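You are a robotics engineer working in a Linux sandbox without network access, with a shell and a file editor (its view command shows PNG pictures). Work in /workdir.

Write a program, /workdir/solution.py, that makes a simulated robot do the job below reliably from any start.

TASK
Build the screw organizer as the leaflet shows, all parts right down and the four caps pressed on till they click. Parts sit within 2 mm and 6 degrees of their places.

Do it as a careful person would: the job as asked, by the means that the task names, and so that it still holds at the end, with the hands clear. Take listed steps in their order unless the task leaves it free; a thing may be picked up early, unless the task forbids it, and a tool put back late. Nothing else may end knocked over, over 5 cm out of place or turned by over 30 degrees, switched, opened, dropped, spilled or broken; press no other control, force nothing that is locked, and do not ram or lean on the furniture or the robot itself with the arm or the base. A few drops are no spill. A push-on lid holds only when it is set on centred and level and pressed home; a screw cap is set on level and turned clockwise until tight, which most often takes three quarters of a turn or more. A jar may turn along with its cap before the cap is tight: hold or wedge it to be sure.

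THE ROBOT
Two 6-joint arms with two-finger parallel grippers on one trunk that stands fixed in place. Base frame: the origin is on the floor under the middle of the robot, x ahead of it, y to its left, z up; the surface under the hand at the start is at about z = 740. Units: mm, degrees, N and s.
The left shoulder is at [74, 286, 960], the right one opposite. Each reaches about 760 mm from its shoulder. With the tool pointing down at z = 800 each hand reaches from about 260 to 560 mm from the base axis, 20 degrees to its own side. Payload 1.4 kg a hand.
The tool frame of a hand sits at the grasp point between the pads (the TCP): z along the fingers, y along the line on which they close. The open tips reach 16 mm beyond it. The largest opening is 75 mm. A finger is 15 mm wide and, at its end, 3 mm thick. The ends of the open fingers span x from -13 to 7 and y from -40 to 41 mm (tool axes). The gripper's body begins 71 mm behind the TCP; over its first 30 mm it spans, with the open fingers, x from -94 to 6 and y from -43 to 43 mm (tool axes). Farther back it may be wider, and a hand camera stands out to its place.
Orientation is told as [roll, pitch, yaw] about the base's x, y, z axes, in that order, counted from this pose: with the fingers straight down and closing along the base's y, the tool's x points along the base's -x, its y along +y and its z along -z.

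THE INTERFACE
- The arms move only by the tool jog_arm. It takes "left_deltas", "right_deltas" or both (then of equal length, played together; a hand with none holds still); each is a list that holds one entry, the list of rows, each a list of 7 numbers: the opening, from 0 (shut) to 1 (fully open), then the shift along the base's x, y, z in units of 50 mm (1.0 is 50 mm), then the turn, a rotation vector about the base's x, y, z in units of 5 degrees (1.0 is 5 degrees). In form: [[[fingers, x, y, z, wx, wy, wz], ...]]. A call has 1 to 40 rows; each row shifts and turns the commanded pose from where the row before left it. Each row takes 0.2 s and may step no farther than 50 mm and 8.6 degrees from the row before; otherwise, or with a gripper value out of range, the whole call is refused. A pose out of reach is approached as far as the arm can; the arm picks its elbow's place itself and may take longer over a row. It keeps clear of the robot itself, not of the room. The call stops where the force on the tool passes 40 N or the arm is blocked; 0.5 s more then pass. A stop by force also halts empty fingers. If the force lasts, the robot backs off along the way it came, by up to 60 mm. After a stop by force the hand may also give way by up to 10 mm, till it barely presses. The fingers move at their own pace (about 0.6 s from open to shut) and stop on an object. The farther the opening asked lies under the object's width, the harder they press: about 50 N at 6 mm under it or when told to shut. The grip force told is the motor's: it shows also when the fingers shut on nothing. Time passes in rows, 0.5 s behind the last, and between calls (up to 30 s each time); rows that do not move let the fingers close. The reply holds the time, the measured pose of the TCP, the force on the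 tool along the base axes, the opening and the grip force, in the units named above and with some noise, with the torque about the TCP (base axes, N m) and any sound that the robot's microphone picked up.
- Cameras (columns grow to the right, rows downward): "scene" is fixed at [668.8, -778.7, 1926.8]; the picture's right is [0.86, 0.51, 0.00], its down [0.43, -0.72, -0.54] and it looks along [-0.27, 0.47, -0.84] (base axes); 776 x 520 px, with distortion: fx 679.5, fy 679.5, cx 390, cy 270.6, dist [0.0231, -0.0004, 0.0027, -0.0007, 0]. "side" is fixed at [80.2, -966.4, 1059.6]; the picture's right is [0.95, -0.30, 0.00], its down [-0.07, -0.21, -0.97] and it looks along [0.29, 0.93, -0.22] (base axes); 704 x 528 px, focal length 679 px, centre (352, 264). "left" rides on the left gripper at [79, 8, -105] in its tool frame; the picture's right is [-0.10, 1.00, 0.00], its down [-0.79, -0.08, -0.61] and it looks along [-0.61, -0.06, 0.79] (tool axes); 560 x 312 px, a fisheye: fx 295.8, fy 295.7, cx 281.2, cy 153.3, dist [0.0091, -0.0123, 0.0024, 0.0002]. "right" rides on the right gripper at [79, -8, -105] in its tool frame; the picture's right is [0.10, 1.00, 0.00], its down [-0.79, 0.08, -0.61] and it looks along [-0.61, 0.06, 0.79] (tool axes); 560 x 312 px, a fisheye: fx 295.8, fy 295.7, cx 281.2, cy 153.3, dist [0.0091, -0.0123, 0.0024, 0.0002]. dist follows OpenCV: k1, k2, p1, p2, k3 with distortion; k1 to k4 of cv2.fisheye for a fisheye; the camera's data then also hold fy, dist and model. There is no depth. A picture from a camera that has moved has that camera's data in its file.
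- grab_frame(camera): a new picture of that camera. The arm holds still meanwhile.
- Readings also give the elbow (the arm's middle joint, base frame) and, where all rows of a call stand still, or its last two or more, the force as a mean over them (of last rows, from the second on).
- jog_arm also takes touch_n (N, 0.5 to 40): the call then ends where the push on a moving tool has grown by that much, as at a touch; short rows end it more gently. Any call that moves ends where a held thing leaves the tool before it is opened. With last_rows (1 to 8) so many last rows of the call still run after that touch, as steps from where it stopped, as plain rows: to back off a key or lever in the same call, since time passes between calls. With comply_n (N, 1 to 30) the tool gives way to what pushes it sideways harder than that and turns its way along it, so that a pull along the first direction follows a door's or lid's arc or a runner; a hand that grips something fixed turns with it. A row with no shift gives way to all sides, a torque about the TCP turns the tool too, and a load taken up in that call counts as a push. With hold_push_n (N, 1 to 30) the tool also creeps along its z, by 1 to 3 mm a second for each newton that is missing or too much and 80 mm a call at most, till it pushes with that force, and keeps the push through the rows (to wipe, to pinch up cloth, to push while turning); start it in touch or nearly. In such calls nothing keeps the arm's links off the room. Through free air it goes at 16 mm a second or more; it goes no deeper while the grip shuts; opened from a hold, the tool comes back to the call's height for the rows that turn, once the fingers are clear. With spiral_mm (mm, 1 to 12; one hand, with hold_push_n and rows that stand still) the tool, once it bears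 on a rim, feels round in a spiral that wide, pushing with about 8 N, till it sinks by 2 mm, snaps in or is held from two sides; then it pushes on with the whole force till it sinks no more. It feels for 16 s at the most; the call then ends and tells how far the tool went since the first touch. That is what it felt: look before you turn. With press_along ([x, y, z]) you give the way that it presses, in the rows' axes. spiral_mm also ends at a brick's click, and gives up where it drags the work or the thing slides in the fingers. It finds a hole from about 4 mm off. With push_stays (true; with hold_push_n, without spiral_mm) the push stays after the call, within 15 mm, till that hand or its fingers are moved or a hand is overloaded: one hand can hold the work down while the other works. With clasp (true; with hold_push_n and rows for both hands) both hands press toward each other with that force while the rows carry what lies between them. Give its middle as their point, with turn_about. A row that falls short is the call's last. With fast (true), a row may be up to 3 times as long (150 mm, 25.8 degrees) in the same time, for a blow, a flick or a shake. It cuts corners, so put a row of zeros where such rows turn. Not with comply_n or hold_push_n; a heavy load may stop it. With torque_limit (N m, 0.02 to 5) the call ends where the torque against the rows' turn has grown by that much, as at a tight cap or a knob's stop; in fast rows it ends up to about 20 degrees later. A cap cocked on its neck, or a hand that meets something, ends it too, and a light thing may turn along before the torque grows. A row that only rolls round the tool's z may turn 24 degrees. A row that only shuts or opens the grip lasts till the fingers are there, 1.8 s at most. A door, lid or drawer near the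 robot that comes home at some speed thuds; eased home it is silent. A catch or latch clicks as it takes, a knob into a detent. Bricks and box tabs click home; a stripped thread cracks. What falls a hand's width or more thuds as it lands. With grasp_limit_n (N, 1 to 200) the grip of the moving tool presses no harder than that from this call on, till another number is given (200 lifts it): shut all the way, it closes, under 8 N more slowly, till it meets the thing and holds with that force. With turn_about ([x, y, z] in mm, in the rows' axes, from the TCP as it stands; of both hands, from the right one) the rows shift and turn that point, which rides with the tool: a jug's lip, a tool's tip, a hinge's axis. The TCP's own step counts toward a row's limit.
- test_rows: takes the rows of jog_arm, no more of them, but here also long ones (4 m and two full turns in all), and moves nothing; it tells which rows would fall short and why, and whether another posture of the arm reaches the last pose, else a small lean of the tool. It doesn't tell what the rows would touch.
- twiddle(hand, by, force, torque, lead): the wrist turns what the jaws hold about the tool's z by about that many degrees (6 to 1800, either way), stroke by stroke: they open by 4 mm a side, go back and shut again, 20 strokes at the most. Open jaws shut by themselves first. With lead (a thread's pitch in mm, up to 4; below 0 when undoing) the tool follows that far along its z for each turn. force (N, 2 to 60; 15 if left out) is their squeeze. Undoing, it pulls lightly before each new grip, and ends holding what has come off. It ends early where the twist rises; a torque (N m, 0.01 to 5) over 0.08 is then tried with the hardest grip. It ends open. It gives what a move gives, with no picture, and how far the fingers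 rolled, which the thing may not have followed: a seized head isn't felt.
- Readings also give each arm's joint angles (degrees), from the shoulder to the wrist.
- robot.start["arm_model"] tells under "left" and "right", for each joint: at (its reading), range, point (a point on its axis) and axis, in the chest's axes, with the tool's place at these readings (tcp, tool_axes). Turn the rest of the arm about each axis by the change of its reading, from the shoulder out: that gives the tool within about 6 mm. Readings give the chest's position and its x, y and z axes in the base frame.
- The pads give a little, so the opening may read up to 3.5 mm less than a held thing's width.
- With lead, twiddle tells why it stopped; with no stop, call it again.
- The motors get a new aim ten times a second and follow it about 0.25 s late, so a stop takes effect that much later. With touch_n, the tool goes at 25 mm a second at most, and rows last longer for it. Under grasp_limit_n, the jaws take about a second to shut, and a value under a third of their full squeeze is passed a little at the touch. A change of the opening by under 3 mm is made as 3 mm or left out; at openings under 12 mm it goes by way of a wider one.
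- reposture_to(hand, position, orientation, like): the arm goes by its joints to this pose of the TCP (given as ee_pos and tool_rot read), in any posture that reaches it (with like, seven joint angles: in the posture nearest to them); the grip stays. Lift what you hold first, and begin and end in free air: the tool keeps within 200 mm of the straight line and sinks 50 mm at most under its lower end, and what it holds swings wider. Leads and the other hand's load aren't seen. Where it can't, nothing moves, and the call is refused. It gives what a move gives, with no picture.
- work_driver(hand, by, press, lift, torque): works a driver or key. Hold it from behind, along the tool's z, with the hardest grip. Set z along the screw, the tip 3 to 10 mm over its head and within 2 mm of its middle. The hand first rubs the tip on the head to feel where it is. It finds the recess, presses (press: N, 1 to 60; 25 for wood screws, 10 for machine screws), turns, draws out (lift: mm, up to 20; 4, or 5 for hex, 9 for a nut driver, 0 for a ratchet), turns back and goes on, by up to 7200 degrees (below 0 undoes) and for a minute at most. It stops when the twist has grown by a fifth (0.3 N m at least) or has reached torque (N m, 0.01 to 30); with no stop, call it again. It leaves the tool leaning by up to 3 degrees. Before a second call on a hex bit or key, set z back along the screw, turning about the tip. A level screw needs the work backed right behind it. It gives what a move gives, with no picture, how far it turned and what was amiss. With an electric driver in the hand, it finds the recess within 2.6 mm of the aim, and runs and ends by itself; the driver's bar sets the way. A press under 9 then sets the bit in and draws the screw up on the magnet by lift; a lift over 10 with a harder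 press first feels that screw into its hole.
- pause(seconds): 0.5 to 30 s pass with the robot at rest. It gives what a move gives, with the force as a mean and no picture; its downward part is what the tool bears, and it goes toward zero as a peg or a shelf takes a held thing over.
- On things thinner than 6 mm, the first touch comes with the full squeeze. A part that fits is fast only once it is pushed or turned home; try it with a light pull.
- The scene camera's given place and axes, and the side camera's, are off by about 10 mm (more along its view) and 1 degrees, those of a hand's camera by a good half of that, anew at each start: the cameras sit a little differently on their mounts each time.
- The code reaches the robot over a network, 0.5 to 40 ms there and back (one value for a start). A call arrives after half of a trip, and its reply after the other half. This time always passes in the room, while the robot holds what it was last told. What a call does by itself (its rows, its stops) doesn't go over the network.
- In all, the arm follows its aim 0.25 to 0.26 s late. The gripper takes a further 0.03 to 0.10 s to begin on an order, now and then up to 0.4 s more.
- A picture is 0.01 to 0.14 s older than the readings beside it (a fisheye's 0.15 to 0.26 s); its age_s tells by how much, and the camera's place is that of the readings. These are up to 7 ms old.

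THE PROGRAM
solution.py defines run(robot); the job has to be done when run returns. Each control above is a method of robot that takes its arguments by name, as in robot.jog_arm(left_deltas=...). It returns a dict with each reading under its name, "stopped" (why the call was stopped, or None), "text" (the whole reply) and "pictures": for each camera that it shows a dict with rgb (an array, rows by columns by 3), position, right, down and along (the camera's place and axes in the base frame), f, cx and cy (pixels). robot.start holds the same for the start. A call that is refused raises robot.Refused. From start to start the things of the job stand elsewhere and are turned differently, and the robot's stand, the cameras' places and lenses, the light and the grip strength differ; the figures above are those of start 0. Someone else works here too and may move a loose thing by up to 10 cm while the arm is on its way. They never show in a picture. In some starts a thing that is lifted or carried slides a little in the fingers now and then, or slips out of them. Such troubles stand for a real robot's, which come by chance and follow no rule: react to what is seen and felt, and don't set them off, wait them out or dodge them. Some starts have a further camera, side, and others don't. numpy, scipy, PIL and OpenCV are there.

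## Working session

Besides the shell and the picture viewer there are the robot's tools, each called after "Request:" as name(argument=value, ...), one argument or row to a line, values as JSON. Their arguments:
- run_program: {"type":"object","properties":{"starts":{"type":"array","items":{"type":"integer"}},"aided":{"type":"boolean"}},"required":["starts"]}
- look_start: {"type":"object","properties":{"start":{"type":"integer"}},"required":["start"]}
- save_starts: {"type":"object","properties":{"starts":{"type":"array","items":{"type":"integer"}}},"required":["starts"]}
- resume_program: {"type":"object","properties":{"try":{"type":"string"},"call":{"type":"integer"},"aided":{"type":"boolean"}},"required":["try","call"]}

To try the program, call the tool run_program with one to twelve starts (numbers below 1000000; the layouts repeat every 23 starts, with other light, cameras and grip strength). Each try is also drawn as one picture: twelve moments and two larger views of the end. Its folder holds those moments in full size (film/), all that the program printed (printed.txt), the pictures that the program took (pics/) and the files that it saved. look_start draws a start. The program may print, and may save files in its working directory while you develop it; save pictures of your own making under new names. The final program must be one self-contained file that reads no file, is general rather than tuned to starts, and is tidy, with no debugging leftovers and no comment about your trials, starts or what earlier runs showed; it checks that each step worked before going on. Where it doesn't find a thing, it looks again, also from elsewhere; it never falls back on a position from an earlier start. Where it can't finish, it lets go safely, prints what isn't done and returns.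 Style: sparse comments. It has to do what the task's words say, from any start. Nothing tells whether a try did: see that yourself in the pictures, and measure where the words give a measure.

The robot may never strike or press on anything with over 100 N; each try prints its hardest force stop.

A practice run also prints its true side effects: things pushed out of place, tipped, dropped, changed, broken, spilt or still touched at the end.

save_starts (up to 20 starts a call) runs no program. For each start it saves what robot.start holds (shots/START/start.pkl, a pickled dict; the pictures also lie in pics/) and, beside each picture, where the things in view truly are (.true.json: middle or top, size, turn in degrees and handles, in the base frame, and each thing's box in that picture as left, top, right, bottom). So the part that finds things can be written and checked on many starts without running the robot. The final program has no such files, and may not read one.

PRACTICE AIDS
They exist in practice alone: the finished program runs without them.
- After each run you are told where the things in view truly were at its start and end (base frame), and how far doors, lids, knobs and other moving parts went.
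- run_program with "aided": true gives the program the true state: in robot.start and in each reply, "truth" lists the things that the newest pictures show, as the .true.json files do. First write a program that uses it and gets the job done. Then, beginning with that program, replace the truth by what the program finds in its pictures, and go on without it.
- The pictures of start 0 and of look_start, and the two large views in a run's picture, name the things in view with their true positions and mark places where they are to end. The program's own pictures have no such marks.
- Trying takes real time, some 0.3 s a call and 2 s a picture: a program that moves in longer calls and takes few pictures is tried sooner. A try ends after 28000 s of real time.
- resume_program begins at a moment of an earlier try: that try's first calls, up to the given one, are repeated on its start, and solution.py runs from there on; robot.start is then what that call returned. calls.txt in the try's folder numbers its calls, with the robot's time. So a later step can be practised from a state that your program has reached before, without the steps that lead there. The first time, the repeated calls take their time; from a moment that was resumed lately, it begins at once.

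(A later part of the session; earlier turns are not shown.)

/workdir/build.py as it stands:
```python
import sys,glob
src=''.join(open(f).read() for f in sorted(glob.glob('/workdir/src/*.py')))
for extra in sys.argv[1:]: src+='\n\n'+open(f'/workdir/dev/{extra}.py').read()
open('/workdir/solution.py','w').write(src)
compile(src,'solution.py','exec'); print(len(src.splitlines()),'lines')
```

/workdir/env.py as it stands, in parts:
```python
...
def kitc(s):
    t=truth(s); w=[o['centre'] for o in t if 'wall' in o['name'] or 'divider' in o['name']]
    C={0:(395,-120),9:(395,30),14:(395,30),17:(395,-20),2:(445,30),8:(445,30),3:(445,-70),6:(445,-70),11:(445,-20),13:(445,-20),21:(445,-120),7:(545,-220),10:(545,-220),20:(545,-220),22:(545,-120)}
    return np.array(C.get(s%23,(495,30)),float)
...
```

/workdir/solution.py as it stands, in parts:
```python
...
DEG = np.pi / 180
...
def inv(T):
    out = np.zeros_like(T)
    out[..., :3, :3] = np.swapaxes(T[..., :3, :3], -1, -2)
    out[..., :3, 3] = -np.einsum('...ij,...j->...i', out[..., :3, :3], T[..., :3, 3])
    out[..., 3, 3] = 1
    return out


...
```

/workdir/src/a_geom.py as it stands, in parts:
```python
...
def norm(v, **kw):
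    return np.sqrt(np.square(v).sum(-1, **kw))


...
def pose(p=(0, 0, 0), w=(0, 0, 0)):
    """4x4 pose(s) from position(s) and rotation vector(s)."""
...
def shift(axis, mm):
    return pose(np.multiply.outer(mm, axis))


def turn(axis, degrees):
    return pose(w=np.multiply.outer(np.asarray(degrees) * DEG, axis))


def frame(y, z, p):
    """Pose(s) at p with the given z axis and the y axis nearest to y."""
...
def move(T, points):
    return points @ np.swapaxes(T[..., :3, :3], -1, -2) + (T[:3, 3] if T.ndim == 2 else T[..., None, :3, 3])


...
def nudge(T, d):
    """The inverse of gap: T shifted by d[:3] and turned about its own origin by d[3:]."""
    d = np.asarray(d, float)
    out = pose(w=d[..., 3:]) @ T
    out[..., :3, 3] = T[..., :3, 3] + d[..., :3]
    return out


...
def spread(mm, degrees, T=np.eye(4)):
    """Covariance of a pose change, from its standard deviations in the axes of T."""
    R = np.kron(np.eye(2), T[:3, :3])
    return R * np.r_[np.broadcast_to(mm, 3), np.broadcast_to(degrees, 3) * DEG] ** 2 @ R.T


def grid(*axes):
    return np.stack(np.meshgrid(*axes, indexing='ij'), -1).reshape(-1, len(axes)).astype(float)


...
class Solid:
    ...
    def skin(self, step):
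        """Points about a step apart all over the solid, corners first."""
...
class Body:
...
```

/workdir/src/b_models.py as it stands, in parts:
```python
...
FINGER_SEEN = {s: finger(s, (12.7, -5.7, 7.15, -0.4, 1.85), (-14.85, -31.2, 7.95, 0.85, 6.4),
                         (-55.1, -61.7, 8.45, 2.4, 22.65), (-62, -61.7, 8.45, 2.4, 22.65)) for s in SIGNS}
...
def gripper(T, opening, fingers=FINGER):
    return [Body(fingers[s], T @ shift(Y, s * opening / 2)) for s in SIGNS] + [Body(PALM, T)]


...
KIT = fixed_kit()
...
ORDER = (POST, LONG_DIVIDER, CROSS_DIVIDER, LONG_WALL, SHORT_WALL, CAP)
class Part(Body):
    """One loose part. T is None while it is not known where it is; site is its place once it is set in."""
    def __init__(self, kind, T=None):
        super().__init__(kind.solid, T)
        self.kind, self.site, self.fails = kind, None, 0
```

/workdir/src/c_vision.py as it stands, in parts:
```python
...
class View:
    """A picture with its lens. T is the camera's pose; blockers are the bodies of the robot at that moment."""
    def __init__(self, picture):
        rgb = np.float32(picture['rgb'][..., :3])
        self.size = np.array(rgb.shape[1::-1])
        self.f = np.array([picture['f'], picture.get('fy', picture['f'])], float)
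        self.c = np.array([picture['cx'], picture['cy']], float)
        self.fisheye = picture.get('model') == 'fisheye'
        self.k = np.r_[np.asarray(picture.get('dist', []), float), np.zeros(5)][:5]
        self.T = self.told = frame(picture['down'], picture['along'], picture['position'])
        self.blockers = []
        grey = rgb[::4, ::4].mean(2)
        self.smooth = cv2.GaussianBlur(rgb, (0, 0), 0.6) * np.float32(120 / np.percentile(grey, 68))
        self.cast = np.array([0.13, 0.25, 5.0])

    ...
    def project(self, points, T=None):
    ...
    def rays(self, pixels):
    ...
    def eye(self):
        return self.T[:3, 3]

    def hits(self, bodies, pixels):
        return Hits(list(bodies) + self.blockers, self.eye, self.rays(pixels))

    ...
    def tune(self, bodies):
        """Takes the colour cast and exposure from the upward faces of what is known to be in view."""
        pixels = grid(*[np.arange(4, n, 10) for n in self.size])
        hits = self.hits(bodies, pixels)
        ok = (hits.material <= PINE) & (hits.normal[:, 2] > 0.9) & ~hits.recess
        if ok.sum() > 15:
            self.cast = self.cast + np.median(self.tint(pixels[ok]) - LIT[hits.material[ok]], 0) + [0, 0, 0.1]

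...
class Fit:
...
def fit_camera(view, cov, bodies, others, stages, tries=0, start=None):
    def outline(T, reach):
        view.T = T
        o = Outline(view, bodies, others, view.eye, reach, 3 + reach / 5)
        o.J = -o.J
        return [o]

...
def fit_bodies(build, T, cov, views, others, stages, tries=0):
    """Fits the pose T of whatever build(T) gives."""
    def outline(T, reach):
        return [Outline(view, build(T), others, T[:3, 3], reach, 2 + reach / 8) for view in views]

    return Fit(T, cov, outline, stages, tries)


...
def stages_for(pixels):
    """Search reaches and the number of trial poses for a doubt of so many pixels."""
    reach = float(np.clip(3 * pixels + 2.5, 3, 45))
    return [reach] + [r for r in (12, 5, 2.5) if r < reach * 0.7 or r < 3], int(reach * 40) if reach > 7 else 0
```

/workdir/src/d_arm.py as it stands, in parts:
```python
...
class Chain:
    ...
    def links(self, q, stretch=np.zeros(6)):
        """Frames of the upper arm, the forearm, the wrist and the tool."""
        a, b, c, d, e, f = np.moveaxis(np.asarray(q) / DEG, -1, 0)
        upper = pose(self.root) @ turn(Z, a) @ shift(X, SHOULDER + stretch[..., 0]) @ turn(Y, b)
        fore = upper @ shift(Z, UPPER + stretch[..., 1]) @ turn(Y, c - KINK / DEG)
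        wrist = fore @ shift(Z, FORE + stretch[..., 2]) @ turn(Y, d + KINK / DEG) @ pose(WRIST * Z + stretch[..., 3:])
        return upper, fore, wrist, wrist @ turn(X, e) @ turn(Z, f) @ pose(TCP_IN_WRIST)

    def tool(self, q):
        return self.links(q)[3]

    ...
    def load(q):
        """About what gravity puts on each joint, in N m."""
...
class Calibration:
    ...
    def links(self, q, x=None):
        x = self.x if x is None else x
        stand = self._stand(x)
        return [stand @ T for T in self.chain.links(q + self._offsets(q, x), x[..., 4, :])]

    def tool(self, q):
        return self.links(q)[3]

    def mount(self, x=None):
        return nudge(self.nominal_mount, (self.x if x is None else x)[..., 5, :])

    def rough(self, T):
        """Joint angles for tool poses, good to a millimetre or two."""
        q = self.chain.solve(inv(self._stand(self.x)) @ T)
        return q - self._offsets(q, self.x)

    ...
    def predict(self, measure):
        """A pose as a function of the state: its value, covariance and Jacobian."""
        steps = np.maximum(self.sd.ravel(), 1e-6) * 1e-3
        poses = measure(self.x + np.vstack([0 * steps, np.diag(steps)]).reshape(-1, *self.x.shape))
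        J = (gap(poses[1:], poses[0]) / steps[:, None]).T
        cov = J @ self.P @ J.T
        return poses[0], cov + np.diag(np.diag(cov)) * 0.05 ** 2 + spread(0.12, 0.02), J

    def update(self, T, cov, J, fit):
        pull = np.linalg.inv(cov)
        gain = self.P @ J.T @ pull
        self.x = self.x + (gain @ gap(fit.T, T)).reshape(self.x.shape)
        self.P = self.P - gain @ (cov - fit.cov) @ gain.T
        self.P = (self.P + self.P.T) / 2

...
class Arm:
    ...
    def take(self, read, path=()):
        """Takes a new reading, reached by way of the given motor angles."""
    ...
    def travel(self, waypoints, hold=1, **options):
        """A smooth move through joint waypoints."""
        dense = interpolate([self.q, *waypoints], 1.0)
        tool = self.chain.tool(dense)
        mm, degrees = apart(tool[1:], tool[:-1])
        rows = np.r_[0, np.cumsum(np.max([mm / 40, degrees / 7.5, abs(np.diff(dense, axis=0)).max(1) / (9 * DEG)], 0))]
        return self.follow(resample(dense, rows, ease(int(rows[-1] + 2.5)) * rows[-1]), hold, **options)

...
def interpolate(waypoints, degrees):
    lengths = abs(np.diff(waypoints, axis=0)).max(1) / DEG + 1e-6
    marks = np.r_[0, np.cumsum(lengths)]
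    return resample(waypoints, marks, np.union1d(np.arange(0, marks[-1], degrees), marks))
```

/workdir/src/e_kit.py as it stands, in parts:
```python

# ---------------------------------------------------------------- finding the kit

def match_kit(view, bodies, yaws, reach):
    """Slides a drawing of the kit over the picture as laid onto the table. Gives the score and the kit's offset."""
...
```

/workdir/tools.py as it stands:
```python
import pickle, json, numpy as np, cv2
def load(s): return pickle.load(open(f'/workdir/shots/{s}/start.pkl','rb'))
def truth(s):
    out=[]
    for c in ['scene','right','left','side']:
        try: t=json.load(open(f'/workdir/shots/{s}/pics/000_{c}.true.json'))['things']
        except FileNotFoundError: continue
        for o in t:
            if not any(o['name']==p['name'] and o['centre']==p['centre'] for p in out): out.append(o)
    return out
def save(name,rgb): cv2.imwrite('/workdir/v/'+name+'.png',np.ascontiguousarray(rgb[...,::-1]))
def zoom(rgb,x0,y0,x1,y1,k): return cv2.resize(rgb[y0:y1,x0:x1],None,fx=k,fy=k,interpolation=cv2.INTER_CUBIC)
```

View /workdir/v/a.png

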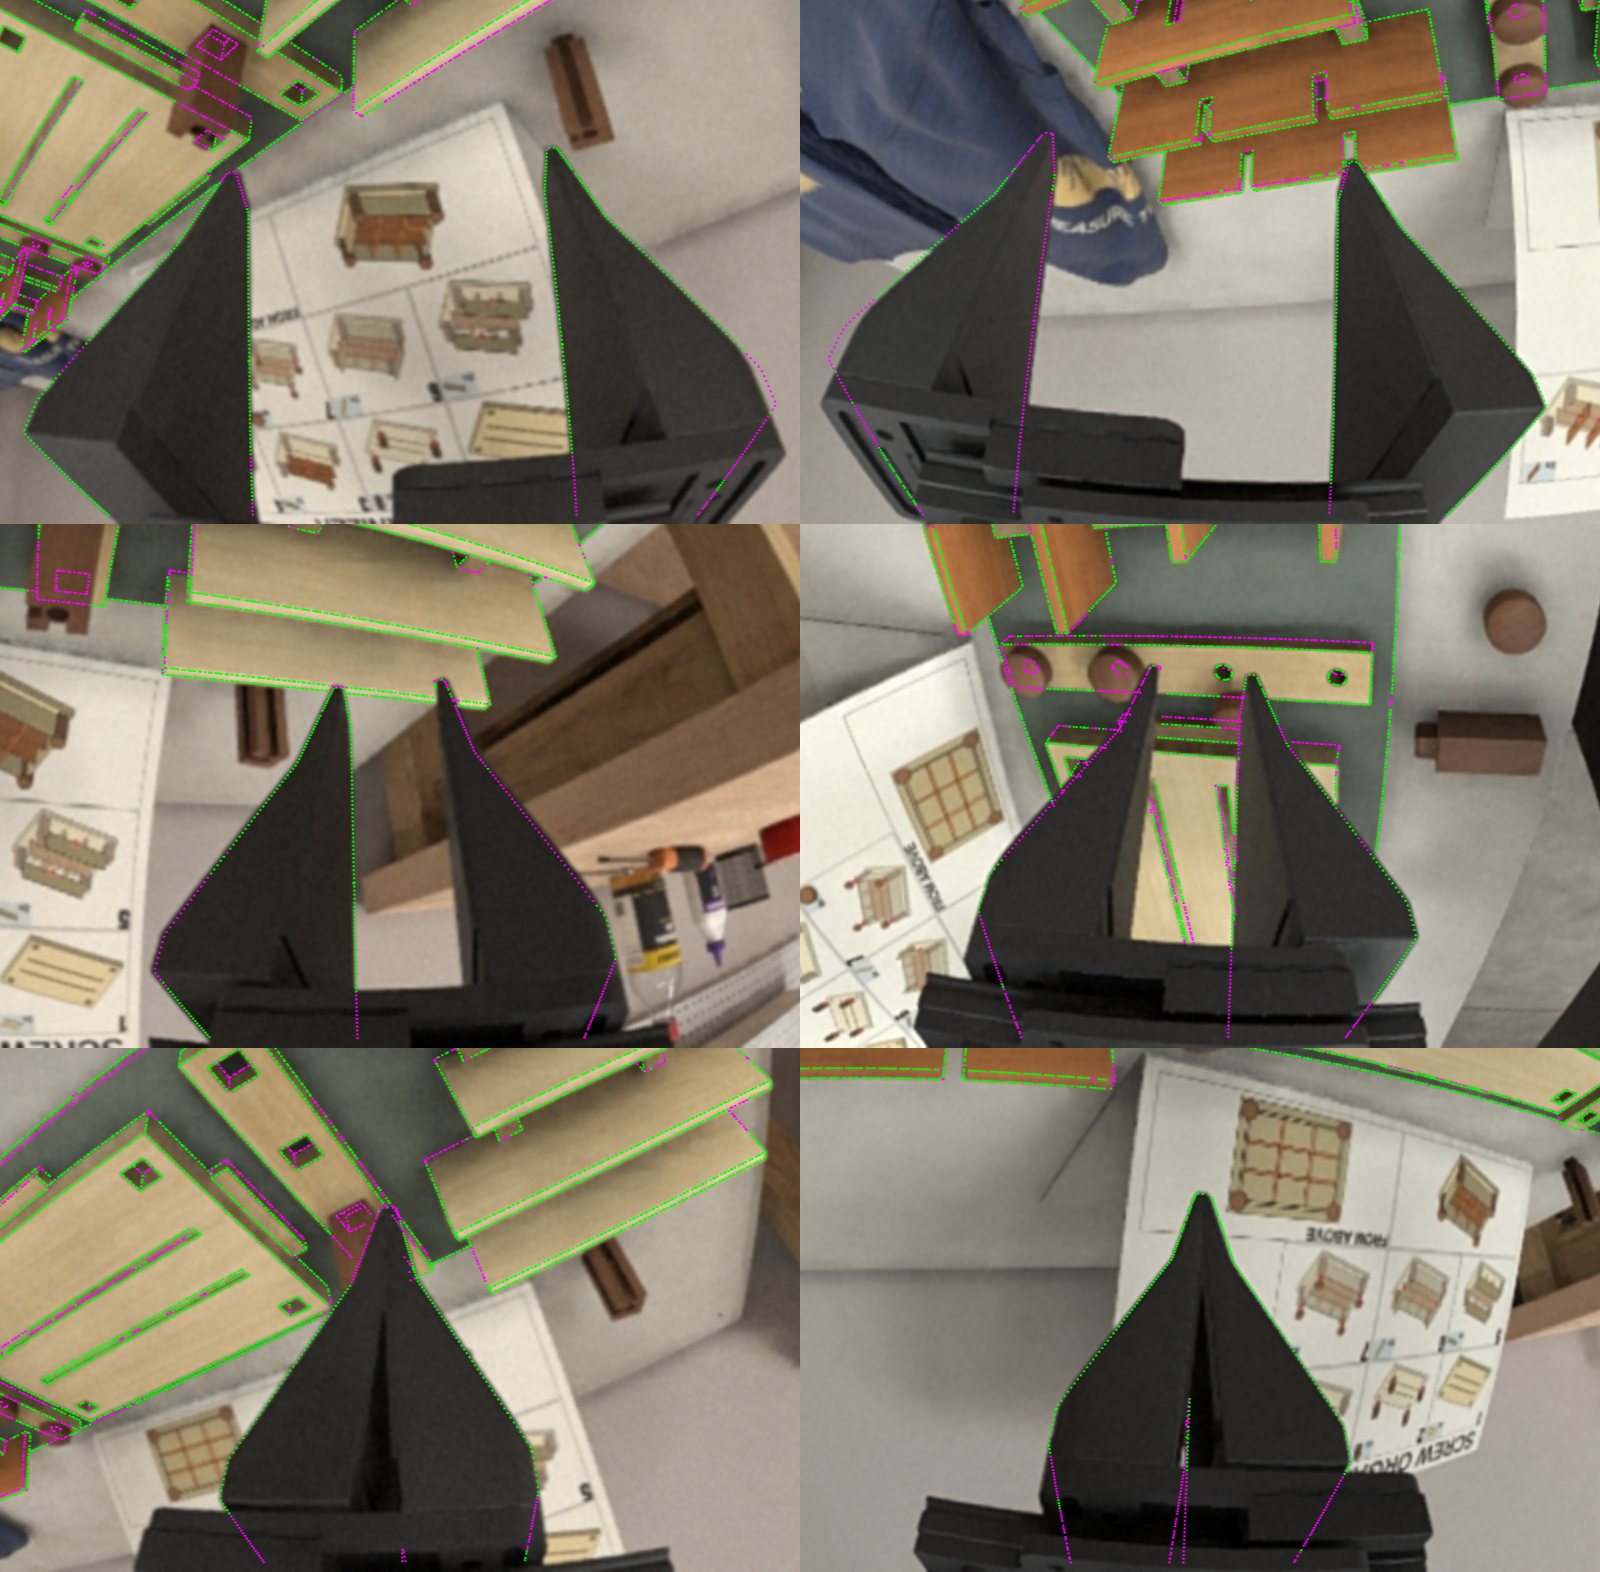

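```bash
cd /workdir && git init -q 2>/dev/null; printf 'runs\nshots\nv\npics\n*.pkl\nstart0\n' > .gitignore; mv src/e_kit.py src/e_scene.py && python - <<'EOF'
p='src/e_scene.py'; s=open(p).read()
s=s.replace('finding the kit','what is where')
s+='''

class Trouble(Exception):
    """A step did not work."""


class Scene:
    """The arms, the parts and the cameras, all placed in the kit's frame."""

    def __init__(self, robot):
        self.robot = robot
        self.arms = [Arm(robot, hand) for hand in ('left', 'right')]
        self.arms[0].other, self.arms[1].other = self.arms[::-1]
        self.parts = [Part(kind, T) for kind in ORDER for T in kind.stock or [None] * len(kind.sites)]
        self.mounts = {}

    @property
    def kit(self):
        return self.arms[0].model.kit

    def bodies(self, *but):
        return KIT + [p for p in self.parts if p.T is not None and p not in but]

    def _landmarks(self):
        """What a camera is placed by, and what may hide it."""
        loose = [p for p in self.parts if p.T is not None and (p.fails or not p.kind.stock or p.held) and p.site is None]
        return self.bodies(*loose), loose

    def _grab(self, name):
        view = View(self.robot.grab_frame(camera=name)['pictures'][name])
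        view.name, view.blockers = name, self.arms[0].bodies() + self.arms[1].bodies()
        return view

    def find_kit(self):
        """Finds the kit in the fixed cameras' pictures, and those cameras by the kit."""
        marks, _ = self._landmarks()
        for name in ('scene', 'side'):
            if name not in self.robot.start['pictures'] or name in self.mounts:
                continue
            view = self._grab(name)
            view.T = inv(self.kit) @ view.told
            score, offset = match_kit(view, marks, range(-30, 31, 5), 80 if self.mounts else 350)
            view.T, view.blockers = inv(offset) @ view.T, [Body(b.solid, inv(offset) @ b.T) for b in view.blockers]
            view.tune(marks)
            lever = np.eye(6)
            lever[:3, 3:] = np.cross(np.eye(3), view.eye).T
            cov = lever @ spread(6, (1, 1, 2.5)) @ lever.T + spread((10, 10, 15), 0.05)
            if fit_camera(view, cov, marks, [], (14, 6, 3, 2), 600).quality > 0.42 and score > 0.4:
                if not self.mounts:
                    self.arms[0].model.kit = self.arms[1].model.kit = self.kit @ offset
                self.mounts[name] = view.T
        return bool(self.mounts)

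    def shoot(self, *cameras):
        """New pictures from hands or named fixed cameras, each with its camera placed."""
        views = [self._grab(getattr(camera, 'hand', camera)) for camera in cameras]
        for camera, view in zip(cameras, views):
            if isinstance(camera, Arm):
                self._place(camera, view)
            else:
                view.T = self.mounts[camera]
                view.tune(self.bodies())
        return views

    def _place(self, arm, view):
        model, (marks, loose) = arm.model, self._landmarks()
        view.T = arm.tool @ model.mount()
        if arm.part is None:
            self._fit_fingers(arm, view)
        T, cov, J = model.predict(lambda x: model.links(arm.q, x)[3] @ model.mount(x))
        view.T, start = T, None
        view.blockers = arm.bodies() + arm.other.bodies()
        doubt = view.doubt(cov)
        if doubt > 10:
            start, doubt = inv(match_kit(view, marks, range(-6, 7, 3), 80)[1]) @ T, 8
        view.tune(marks + loose)
        view.fit = fit_camera(view, cov, marks, loose, *stages_for(doubt), start)
        view.placed = view.fit.quality > 0.42 and view.fit.count > 25 * doubt
        if view.placed:
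            model.update(T, cov, J, view.fit)
            arm.take(arm.read)
            view.blockers = gripper(view.T @ inv(model.mount()), arm.opening, FINGER_SEEN) + arm.other.bodies()
            view.tune(marks + loose)
        else:
            view.T = T

    def _fit_fingers(self, arm, view):
        """Refines the camera's place on the hand by the fingers' outline."""
        T, cov, J = arm.model.predict(lambda x: view.T @ inv(arm.model.mount(x)))
        doubt = np.sqrt(np.trace(cov[:3, :3])) * 1.5
        if doubt > 0.6 and abs(arm.opening - arm.asked) < 2:
            view.blockers, cov = [], cov + spread(0.5, 0.3)
            fit = fit_bodies(lambda T: gripper(T, min(arm.asked, 74.4), FINGER_SEEN)[:2], T, cov, [view], self.bodies(),
                             *stages_for(doubt + 1))
            if fit.quality > 0.5:
                arm.model.update(T, cov, J, fit)
'''
open(p,'w').write(s)
p='src/c_vision.py'; s=open(p).read()
s=s.replace('''    def hits(self, bodies, pixels):''','''    def doubt(self, cov):
        """How many pixels the picture may be off for a covariance of the camera's pose."""
        points = self.eye + 300 * self.rays(self.size * grid((0.2, 0.8), (0.2, 0.6)))
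        moved = self.project(points, nudge(self.T, np.linalg.cholesky(cov).T)) - self.project(points)
        return np.sqrt((moved ** 2).sum(0).mean())

    def hits(self, bodies, pixels):''')
s=s.replace("        self.blockers = []\n","        self.blockers, self.placed = [], True\n")
open(p,'w').write(s)
p='src/b_models.py'; s=open(p).read()
s=s.replace("self.kind, self.site, self.fails = kind, None, 0","self.kind, self.site, self.held, self.fails = kind, None, False, 0")
open(p,'w').write(s)
EOF
cat > t23.py <<'EOF'
from env import *
P=[]
for s in range(23):
    c=kitc(s); out=[]
    for o in truth(s):
        if o['name'] in('corner post','post cap'):
            p=np.array(o['centre'])-[*c,740]; P.append(p); out.append('%s(%d,%d,%d|%d)'%(o['name'][0],*p,o['tilt']))
    print(s,c,' '.join(out))
print(np.min(P,0),np.max(P,0))
EOF
python t23.py; df -h /workdir | tail -1
```

```text
0 [ 395. -120.] c(-126,271,35|0) c(-131,344,35|0) c(138,222,35|0) c(186,309,35|0) p(-135,-113,11|0) p(-29,-168,22|0) p(29,-168,22|0) p(139,-107,11|0)
1 [495.  30.] c(-160,250,35|0) c(-177,188,35|0) c(179,333,35|0) c(138,178,35|0) p(-165,-201,11|180) p(-28,-197,20|34) p(29,-168,22|0) p(141,-131,11|0)
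2 [445.  30.] c(-133,300,35|0) c(-164,373,12|90) c(139,374,35|0) c(135,192,35|0) p(-143,-183,11|0) p(-59,-201,20|0) p(29,-168,22|0) p(136,-140,11|0)
3 [445. -70.] c(-140,245,35|0) c(-165,-128,12|90) c(29,168,45|0) c(178,295,35|0) p(-172,-201,11|0) p(-37,-145,20|24) p(29,-168,22|0) p(87,-168,22|0)
4 [495.  30.] c(-157,290,35|0) c(-143,176,35|0) c(175,188,12|90) c(152,245,35|0) p(-132,-232,11|0) p(-25,-212,20|0) p(29,-168,22|0) p(138,-136,11|0)
5 [495.  30.] c(-158,85,35|0) c(-140,257,35|0) c(147,235,35|0) c(156,337,35|0) p(-103,-202,20|34) p(-29,-168,22|0) p(29,-168,22|0) p(155,-133,11|0)
6 [445. -70.] c(-168,366,12|90) c(-165,196,35|0) c(164,290,12|90) c(158,228,12|90) p(-139,-235,11|0) p(-30,-193,20|34) p(40,-145,20|25) p(87,-168,22|0)
7 [ 545. -220.] c(-134,-50,35|0) c(-169,-97,35|0) c(173,343,35|0) c(133,263,35|0) p(-87,-168,22|0) p(-29,-168,22|0) p(29,-168,22|0) p(125,-101,11|34)
8 [445.  30.] c(-126,338,35|0) c(-129,208,35|0) c(29,168,45|0) c(129,286,35|0) p(-99,-215,20|0) p(-29,-168,22|0) p(29,-168,22|0) p(87,-168,22|0)
9 [395.  30.] c(-144,168,35|0) c(-161,335,35|0) c(139,204,35|0) c(145,265,35|0) p(-131,-261,11|0) p(-29,-168,22|0) p(29,-168,22|0) p(148,-171,11|0)
10 [ 545. -220.] c(-144,-26,35|0) c(-147,364,35|0) c(124,262,35|0) c(171,238,35|0) p(-136,-216,11|34) p(-29,-168,22|0) p(29,-168,22|0) p(133,-147,11|34)
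11 [445. -20.] c(-149,289,35|0) c(-171,180,35|0) c(166,318,35|0) c(128,367,35|0) p(-139,-160,11|0) p(-29,-168,22|0) p(29,-168,22|0) p(135,-82,11|34)
12 [495.  30.] c(-174,343,35|0) c(-167,130,12|90) c(139,183,35|0) c(143,236,35|0) p(-138,-103,11|0) p(-29,-168,22|0) p(29,-168,22|0) p(147,-93,11|0)
13 [445. -20.] c(-42,406,44|0) c(-17,202,44|0) c(167,294,35|0) c(143,213,35|0) p(-125,-161,11|34) p(-29,-168,22|0) p(29,-168,22|0) p(174,-147,11|180)
14 [395.  30.] c(-148,381,35|0) c(-164,274,35|0) c(136,214,35|0) c(149,284,35|0) p(-168,-208,11|0) p(-29,-168,22|0) p(29,-168,22|0) p(87,-168,22|0)
15 [495.  30.] c(137,-55,16|90) c(-171,117,35|0) c(160,302,35|0) c(135,216,35|0) p(-142,-214,11|0) p(-29,-168,22|0) p(29,-168,22|0) p(157,-108,15|142)
16 [495.  30.] c(-137,218,35|0) c(-79,409,44|0) c(29,168,45|0) c(159,267,12|90) p(-160,-225,11|0) p(-29,-168,22|0) p(29,-168,22|0) p(87,-168,22|0)
17 [395. -20.] c(-56,224,21|90) c(-188,322,12|90) c(177,283,35|0) c(124,197,35|0) p(-171,-239,11|180) p(-29,-168,22|0) p(29,-168,22|0) p(136,-145,11|0)
18 [495.  30.] c(-152,261,35|0) c(150,-67,35|0) c(155,371,35|0) c(147,168,35|0) p(-176,-235,11|0) p(-29,-168,22|0) p(29,-168,22|0) p(87,-168,22|0)
19 [495.  30.] c(-161,241,35|0) c(-64,408,44|0) c(161,294,12|90) c(135,182,35|0) p(-144,-171,11|180) p(-29,-168,22|0) p(29,-168,22|0) p(132,-167,11|0)
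20 [ 545. -220.] c(-175,-171,35|0) c(-162,-45,35|0) c(29,168,45|0) c(142,212,35|0) p(-153,-120,11|0) p(-58,-199,20|34) p(29,-168,22|0) p(137,-82,11|34)
21 [ 445. -120.] c(-54,402,44|0) c(-159,-147,35|0) c(171,245,35|0) c(166,320,35|0) p(-124,-94,11|34) p(-53,-207,20|0) p(29,-168,22|0) p(121,-127,11|7)
22 [ 545. -120.] c(-31,213,44|0) c(-154,-102,35|0) c(146,303,35|0) c(154,174,12|90) p(-125,-151,11|34) p(-29,-168,22|0) p(29,-168,22|0) p(87,-168,22|0)
[-188. -261.   11.] [186. 409.  45.]
/dev/vda        252G  2.0G   80G   3% /
```

```bash
cd /workdir && cat > src/g_room.py <<'EOF'


# ---------------------------------------------------------------- moving without touching anything

class Room:
    """The height of all that stands on and round the table, on a millimetre grid, widened by several margins."""

    HALF = np.array([420, 600])

    def __init__(self, bodies, kit):
        self.kit = kit
        x, y = np.ogrid[-self.HALF[0]:self.HALF[0] + 1, -self.HALF[1]:self.HALF[1] + 1]
        beam = kit[0, 0] * x + kit[0, 1] * y + kit[0, 3] < 180
        leaflet = np.clip((x - 172) * 2, 0, 250) * (abs(y) < 250)
        height = np.float32(functools.reduce(np.maximum, [
            155 * beam, leaflet, 2000 * (x > 395), 165 * (y > 475), 70 * (y < -440)]))
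        for body in bodies:
            for piece in body.solid.adds:
                corners = move(body.T, piece.corners)
                cells = np.clip(np.round(corners[:, :2] + self.HALF), 0, 2 * self.HALF).astype(np.int32)
                low, high = cells.min(0), cells.max(0) + 1
                patch = np.zeros(high - low, np.float32)
                cv2.fillConvexPoly(patch, cv2.convexHull((cells - low)[:, ::-1].copy()), float(corners[:, 2].max()))
                area = height[low[0]:high[0], low[1]:high[1]]
                np.maximum(area, patch, out=area)
        self.maps = {r: cv2.dilate(height, cv2.getStructuringElement(cv2.MORPH_ELLIPSE if r < 6 else cv2.MORPH_RECT,
                                                                     (2 * r + 1,) * 2)) for r in (2, 5, 9, 18)}

    def above(self, points, margin):
        """How far the lowest of each set of points lies above what is within a margin of it."""
        cells = np.clip(points[..., :2] + self.HALF + 0.5, 0, 2 * self.HALF).astype(np.int32)
        return (points[..., 2] - self.maps[margin][cells[..., 0], cells[..., 1]]).min(-1)


class Mover:
    """Routes and viewpoints for the arms."""

    def __init__(self, scene):
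        self.scene, self.rooms = scene, {}

    def room(self, *but):
        bodies = [b for b in self.scene.bodies(*but) if not getattr(b, 'held', False)]
        key = np.round([b.T for b in bodies] + [self.scene.kit], 1).tobytes()
        if key not in self.rooms:
            self.rooms = {**dict(list(self.rooms.items())[-2:]), key: Room(bodies, self.scene.kit)}
        return self.rooms[key]

    @staticmethod
    def cloud(arm, q, opening=None):
        """Points on the fingers with what they hold, on the hand and on the arm."""
        fingers, hand, limbs = arm.points(q, arm.opening if opening is None else opening)
        if arm.part is not None:
            fingers = np.concatenate([fingers, move(arm.model.tool(q) @ arm.grip, arm.part.solid.skin(8))], -2)
        return fingers, hand, limbs

    def spare(self, arm, q, others=None):
        """Millimetres to spare beyond the margins for free travel, at each posture. others: the other arm's points."""
        fingers, hand, limbs = self.cloud(arm, q)
        room = self.room()
        near = np.concatenate([fingers[:, ::3], hand], 1)
        spare = np.min([room.above(fingers, 9) - 10, room.above(hand, 18) - 12, room.above(limbs, 18) - 15,
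                        move(self.scene.kit, near)[..., 0].min(1) - 130], 0)
        if others is None:
            others = np.vstack(self.cloud(arm.other, arm.other.q))
        ok = spare > -20
        spare[ok] = np.minimum(spare[ok], distance(np.concatenate([near, limbs], 1)[ok], others) - 32)
        return spare

    def route(self, arm, goal):
        """Joint waypoints to a posture, or None."""
        def raised(q, mm):
            return arm.model.rough(shift(Z, mm) @ arm.model.tool(q))

        def length(way):
            return norm(np.diff([arm.q, *way], axis=0) * [2, 2, 2, 1, 1, 0.6]).sum()

        ends = np.minimum(self.spare(arm, np.array([arm.q, goal])), 0)
        ups = [[[]] + [[raised(q, mm)] for mm in (50, 110)] for q in (arm.q, goal)]
        middles = [[]] + [[np.r_[swing, parked(arm)[1:4], q[4:] * k]] for q in (arm.q, goal) for k in (0, 1)
                          for swing in (arm.q[0], goal[0], parked(arm)[0])]
        ways = [a + m + b + [goal] for a in ups[0] for b in ups[1] for m in middles]
        ways.sort(key=length)
        wild = (arm.q + goal) / 2 + RANDOM.normal(size=(80, 6)) * 30 * DEG
        ways += sorted([ups[0][1] * (k % 2) + [q] + ups[1][1] * (k % 2) + [goal] for k, q in enumerate(wild)], key=length)
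        for way in ways:
            if len(way) > 1 and arm.chain.room(np.array(way[:-1])).min() < 2:
                continue
            path = interpolate([arm.q, *way], 1.5)
            gone = [np.r_[0, np.cumsum(abs(np.diff(p, axis=0)).max(1))] / DEG for p in (path, path[::-1])]
            least = np.minimum(np.where(gone[0] < 12, ends[0], 0), np.where(gone[1][::-1] < 12, ends[1], 0)) - 1.5
            if all((self.spare(arm, path[k::4]) > least[k::4]).all() for k in (1, 3, 0, 2) if k < len(path)):
                return way

    def go(self, arm, goal):
        if abs(goal - arm.q).max() < 0.3 * DEG:
            return
        way = self.route(arm, goal)
        if way is None and abs(arm.other.q - parked(arm.other)).max() > 5 * DEG:
            self.go_alone(arm.other, parked(arm.other))
            way = self.route(arm, goal)
        self._drive(arm, way)

    def go_alone(self, arm, goal):
        self._drive(arm, self.route(arm, goal))

    @staticmethod
    def _drive(arm, way):
        if way is None:
            raise Trouble(f'no free way for the {arm.hand} arm')
        if not arm.travel(way):
            raise Trouble(f'the {arm.hand} arm was stopped: {arm.stopped}')

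    def park(self, arm):
        if abs(arm.q - parked(arm)).max() > 5 * DEG:
            self.go_alone(arm, parked(arm))

    def vantages(self, arm, target, distances, elevations, cost, count, others=None):
        """Free postures from which the hand's camera looks at a point, cheapest first, with the camera's poses."""
        n = 6000
        up, around = RANDOM.uniform(*elevations, n) * DEG, RANDOM.uniform(0, 2 * np.pi, n)
        back = np.stack([np.cos(up) * np.cos(around), np.cos(up) * np.sin(around), np.sin(up)], 1)
        cameras = frame(RANDOM.normal(size=(n, 3)) - Z * 2 * np.cos(up)[:, None], -back,
                        target + back * RANDOM.uniform(*distances, (n, 1))) @ turn(X, -9)
        q = arm.model.rough(cameras @ inv(arm.model.mount()))
        ok = arm.chain.room(q) > 6
        q, cameras = q[ok], cameras[ok]
        order = np.argsort(cost(q, cameras) + norm(q - arm.q) * 0.15)
        found = []
        for k in range(0, min(len(order), 600), 40):
            found += list(order[k:k + 40][self.spare(arm, q[order[k:k + 40]], others) > 3])
            if len(found) >= count:
                break
        return q[found[:count]], cameras[found[:count]]


def distance(sets, others):
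    """The least distance of each set of points from some others, up to 60 mm."""
    near = ((sets > others.min(0) - 60) & (sets < others.max(0) + 60)).all(-1)
    gaps = np.full(near.shape, 60.0)
    if near.any():
        gaps[near] = np.minimum(cKDTree(others).query(sets[near], distance_upper_bound=60)[0], 60)
    return gaps.min(-1)


def parked(arm):
    return np.array([arm.side * 22, 0, 92, 72, 0, 0]) * DEG
EOF
cat > dev/log.py <<'EOF'
import pickle, time as _time
class Logged:
    def __init__(self, robot):
        self._r=robot; self.start=robot.start; self.Refused=robot.Refused; self.calls=[]; self.n=0
    def __getattr__(self, name):
        f=getattr(self._r,name)
        def call(**kw):
            try: r=f(**kw)
            except self.Refused as e:
                self.calls.append((name,kw,e)); raise
            self.calls.append((name,kw,r)); self.n+=1
            if 'time_s' in r: self.t=r['time_s']
            return r
        return call
    def dump(self):
        def slim(r):
            if isinstance(r,Exception): return RuntimeError(str(r))
            r=dict(r)
            if r.get('pictures'): r['pictures']={k:{**p,'rgb':cv2.imencode('.png',np.ascontiguousarray(p['rgb']))[1]} for k,p in r['pictures'].items()}
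            return r
        pickle.dump((self.start,[(n,k,slim(r)) for n,k,r in self.calls]),open('log.pkl','wb'))
_LOG=open('dev.txt','a',buffering=1)
def note(*a):
    with np.printoptions(precision=2,suppress=True,linewidth=200): print(*a,file=_LOG)
EOF
cat > dev/survey.py <<'EOF'
def run(robot):
    robot=Logged(robot); out=[]
    try:
        scene=Scene(robot); mover=Mover(scene)
        print('kit',scene.find_kit(),scene.kit[:2,3],list(scene.mounts))
        for arm in scene.arms: mover.park(arm)
        views=scene.shoot(*scene.mounts)
        for arm in scene.arms:
            for x,y in ((0,130),(130,90),(130,320),(-130,320),(-130,90)):
                q,C=mover.vantages(arm,np.array([x,y*arm.side,20.]),(280,340),(35,90),lambda q,C:C[:,2,2]*2,1)
                if not len(q): print('no view',arm.hand,x,y); continue
                mover.go(arm,q[0]); v,=scene.shoot(arm); views.append(v)
                note(arm.hand,x,y,q[0]/DEG,'err',(arm.q-q[0])/DEG,'q %.2f n %d'%(v.fit.quality,v.fit.count),v.placed,robot.t)
            mover.park(arm)
        print('placed',sum(v.placed for v in views),len(views),robot.t)
        pickle.dump(dict(views=[dict(name=v.name,T=v.T,cast=v.cast,placed=v.placed,blockers=[b.T for b in v.blockers]) for v in views],
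            arms=[dict(x=a.model.x,P=a.model.P,kit=a.model.kit,q=a.q) for a in scene.arms],mounts=scene.mounts),open('survey.pkl','wb'))
    finally: robot.dump()
EOF
cat >> env.py <<'EOF'
class Replay:
    Refused=RuntimeError
    def __init__(s,folder,check=True):
        s.start,s.calls=pickle.load(open(folder+'/log.pkl','rb')); s.n=0; s.t=0
    def __getattr__(s,name):
        def call(**kw):
            n,k,r=s.calls[s.n]; s.n+=1
            assert n==name,(n,name,s.n)
            if isinstance(r,Exception): raise r
            r=dict(r); s.t=r.get('time_s',s.t)
            if r.get('pictures'): r['pictures']={k:{**p,'rgb':cv2.imdecode(p['rgb'],1)} for k,p in r['pictures'].items()}
            return r
        return call
EOF
cat > t24.py <<'EOF'
from env import *
class R(Fake):
    def grab_frame(s,camera): return s.start
for s in (0,1,7,22):
    scene=Scene(R(load(s))); mover=Mover(scene); print(scene.find_kit(),scene.kit[:2,3],list(scene.mounts))
    for arm in scene.arms:
        t=time.time(); w=mover.route(arm,parked(arm)); print(len(w),time.time()-t,(scene.kit@arm.model.tool(w[-1]))[:3,3]); arm.q=w[-1]
    for arm in scene.arms:
        for x,y in ((0,130),(130,90),(130,320),(-130,320),(-130,90)):
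            t=time.time();q,C=mover.vantages(arm,np.array([x,y*arm.side,20.]),(280,340),(35,90),lambda q,C:C[:,2,2]*2,1)
            if not len(q): print('none');continue
            t1=time.time()-t; w=mover.route(arm,q[0]); print(q[0]/DEG,C[0,:3,3],C[0,:3,2],w and len(w),'%.2f %.2f'%(t1,time.time()-t)); arm.q=q[0]
        arm.q=parked(arm)
EOF
python t24.py
```

```text
True [ 425. -105.] ['scene', 'side']
1 0.05666661262512207 [ 327.93  408.49 1032.82]
1 0.007720232009887695 [ 327.93 -408.69 1032.82]
[-13.74  38.48  73.36  72.27  36.24 -78.32] [-11.28 180.88 339.29] [ 0.11 -0.02 -0.99] 1 0.01 0.02
[-10.86  57.85  48.52  65.01  44.57 -97.99] [110.04 179.23 316.97] [ 0.09 -0.14 -0.99] 1 0.01 0.01
[ 11.32  48.58  54.78  77.39  36.37 -94.48] [123.58 363.39 344.91] [-0.01  0.02 -1.  ] 1 0.01 0.01
[  3.88  29.92  95.63  81.44  20.13 -54.28] [-88.24 312.19 302.63] [-0.06  0.16 -0.99] 1 0.01 0.01
[-24.73  35.55  80.93  77.97  37.36 -69.2 ] [-95.69 139.89 337.74] [ 0.01 -0.05 -1.  ] 1 0.01 0.01
[-13.4   40.98  76.55  80.97 -29.33  48.99] [ -20.07 -167.24  305.12] [ 0.14 -0.01 -0.99] 1 0.01 0.02
[-10.4   48.89  59.28  74.03 -39.04  79.85] [  91.33 -144.42  327.11] [ 0.13  0.02 -0.99] 1 0.01 0.01
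[-36.17  53.79  57.04  71.81 -39.97  89.18] [  95.3  -365.91  300.63] [ 0.04  0.03 -1.  ] 1 0.01 0.01
[-51.6   30.45  93.53  81.47 -20.88  49.15] [-116.2  -341.75  305.8 ] [-0.07 -0.08 -0.99] 1 0.01 0.02
[-11.36  22.75 103.03  80.72 -28.76  46.78] [-113.23 -139.69  330.19] [ 0.03  0.02 -1.  ] 1 0.01 0.02
True [490.  65.] ['scene', 'side']
1 0.02663397789001465 [ 328.03  408.59 1032.82]
1 0.00849461555480957 [ 328.03 -408.59 1032.82]
[ 10.31  37.12  74.41  74.84  35.97 -74.92] [-28.34 175.44 344.75] [ 0.1   0.02 -0.99] 1 0.01 0.02
[   2.94   47.28   62.16   56.19   35.83 -107.38] [ 83.51 128.49 326.8 ] [ 0.12  0.03 -0.99] 1 0.01 0.01
[  25.73   50.53   48.58   70.38   33.85 -106.88] [ 91.28 338.55 353.5 ] [ 0.03  0.07 -1.  ] 1 0.01 0.01
[ 41.21  29.29  89.86  80.39  26.87 -64.86] [-115.17  346.53  326.77] [-0.09  0.07 -0.99] 1 0.01 0.02
[  3.88  29.61  92.74  76.56  33.01 -62.18] [-115.53  134.28  324.46] [ 0.02 -0.   -1.  ] 1 0.01 0.01
[  5.88  44.25  61.34  76.46 -37.89  87.14] [  -5.51 -184.67  352.73] [ 0.05  0.01 -1.  ] 1 0.01 0.02
[  7.66  59.52  43.75  60.71 -40.66 107.39] [  87.72 -161.83  320.27] [ 0.14  0.08 -0.99] 1 0.01 0.01
[-13.22  56.84  43.78  72.67 -35.28 100.39] [ 101.44 -349.61  324.55] [ 0.05 -0.05 -1.  ] 1 0.01 0.01
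[-21.52  30.29  91.89  80.85 -30.28  64.72] [ -97.26 -361.89  324.51] [-0.09 -0.02 -1.  ] 1 0.01 0.02
[ 15.84  35.64  82.18  72.96 -37.1   77.97] [-104.87 -134.12  327.7 ] [-0.    0.01 -1.  ] 1 0.01 0.01
True [ 550. -225.] ['scene', 'side']
1 0.032135963439941406 [ 327.93  408.69 1032.72]
1 0.00827646255493164 [ 327.93 -408.49 1032.72]
[ -22.66   30.24   99.39   14.58   35.82 -101.14] [-152.17  237.12  302.53] [ 0.5  -0.17 -0.85] 1 0.01 0.02
none
[-24.2   31.45  98.74   7.4  -16.06  97.26] [ -8.62 454.4  274.12] [ 0.33 -0.53 -0.78] 2 0.02 0.03
[-54.5   14.04 118.37  33.58 -35.57 105.77] [-176.17  307.9   309.75] [ 0.01 -0.01 -1.  ] 1 0.01 0.01
[-66.73  29.96  95.18  27.33 -32.07 105.78] [-191.34  159.65  315.77] [ 0.04 -0.24 -0.97] 1 0.01 0.02
[-29.24  48.81  61.82  73.08 -39.3   82.85] [ -38.68 -176.1   318.35] [ 0.08  0.   -1.  ] 1 0.01 0.02
[-20.93  59.94  44.61  60.27 -42.81 107.03] [  59.05 -146.29  316.65] [ 0.16  0.05 -0.99] 1 0.01 0.01
[-40.87  59.35  44.66  53.57 -44.13 104.7 ] [  -1.19 -327.34  327.22] [ 0.29 -0.09 -0.95] 1 0.01 0.01
[-58.11  45.89  65.66  79.53 -36.05  84.49] [-149.1  -369.93  319.39] [-0.06  0.06 -1.  ] 1 0.01 0.01
[-32.4   28.54  90.51  75.79 -35.74  68.03] [-150.42 -141.92  341.15] [ 0.04  0.01 -1.  ] 1 0.01 0.01
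True [ 550. -110.] ['scene', 'side']
1 0.024444103240966797 [ 327.93  408.59 1032.82]
1 0.007597684860229492 [ 327.93 -408.59 1032.82]
[ -9.1   48.49  60.18  62.06  40.6  -97.78] [-32.06 200.73 332.38] [ 0.12 -0.07 -0.99] 1 0.01 0.02
[ -19.87   61.1    39.24   49.88   20.15 -111.38] [ 12.51  88.17 297.77] [ 0.39  0.16 -0.9 ] 1 0.01 0.01
[   4.43   55.47   42.31   63.5    28.84 -105.76] [ 55.24 316.27 335.45] [ 0.19  0.16 -0.97] 1 0.01 0.01
[ 11.44  32.03  84.76  75.93  32.55 -82.33] [-101.21  350.44  332.19] [-0.09  0.06 -0.99] 1 0.01 0.02
[-17.21  39.72  73.77  67.11  40.55 -94.2 ] [-110.62  151.47  337.83] [-0.01 -0.04 -1.  ] 1 0.01 0.02
[-15.01  44.96  69.99  65.89 -37.98  78.39] [ -49.25 -171.21  308.04] [ 0.16 -0.02 -0.99] 1 0.01 0.02
[-10.01  56.44  53.24  52.4  -42.63 101.59] [  43.89 -149.95  308.16] [ 0.25  0.04 -0.97] 1 0.01 0.02
[-25.5   60.76  38.23  62.61 -30.96 104.37] [  59.92 -301.86  313.2 ] [ 0.15 -0.19 -0.97] 1 0.01 0.02
[-42.44  41.23  73.69  81.19 -29.54  67.29] [-132.44 -345.38  313.58] [-0.04 -0.06 -1.  ] 1 0.01 0.02
[-11.85  33.05  83.62  78.33 -34.04  66.74] [-132.05 -136.14  337.65] [ 0.04 -0.01 -1.  ] 1 0.01 0.02
```

```bash
cd /workdir && sed -i 's/(280,340),(35,90),lambda q,C:C\[:,2,2\]\*2,1)/(270,430),(35,90),lambda q,C:C[:,2,2]*1.5+norm(C[:,:3,3]-[x,y*arm.side,20])\/150,1)/' dev/survey.py && python build.py log survey
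```

```text
1284 lines
```

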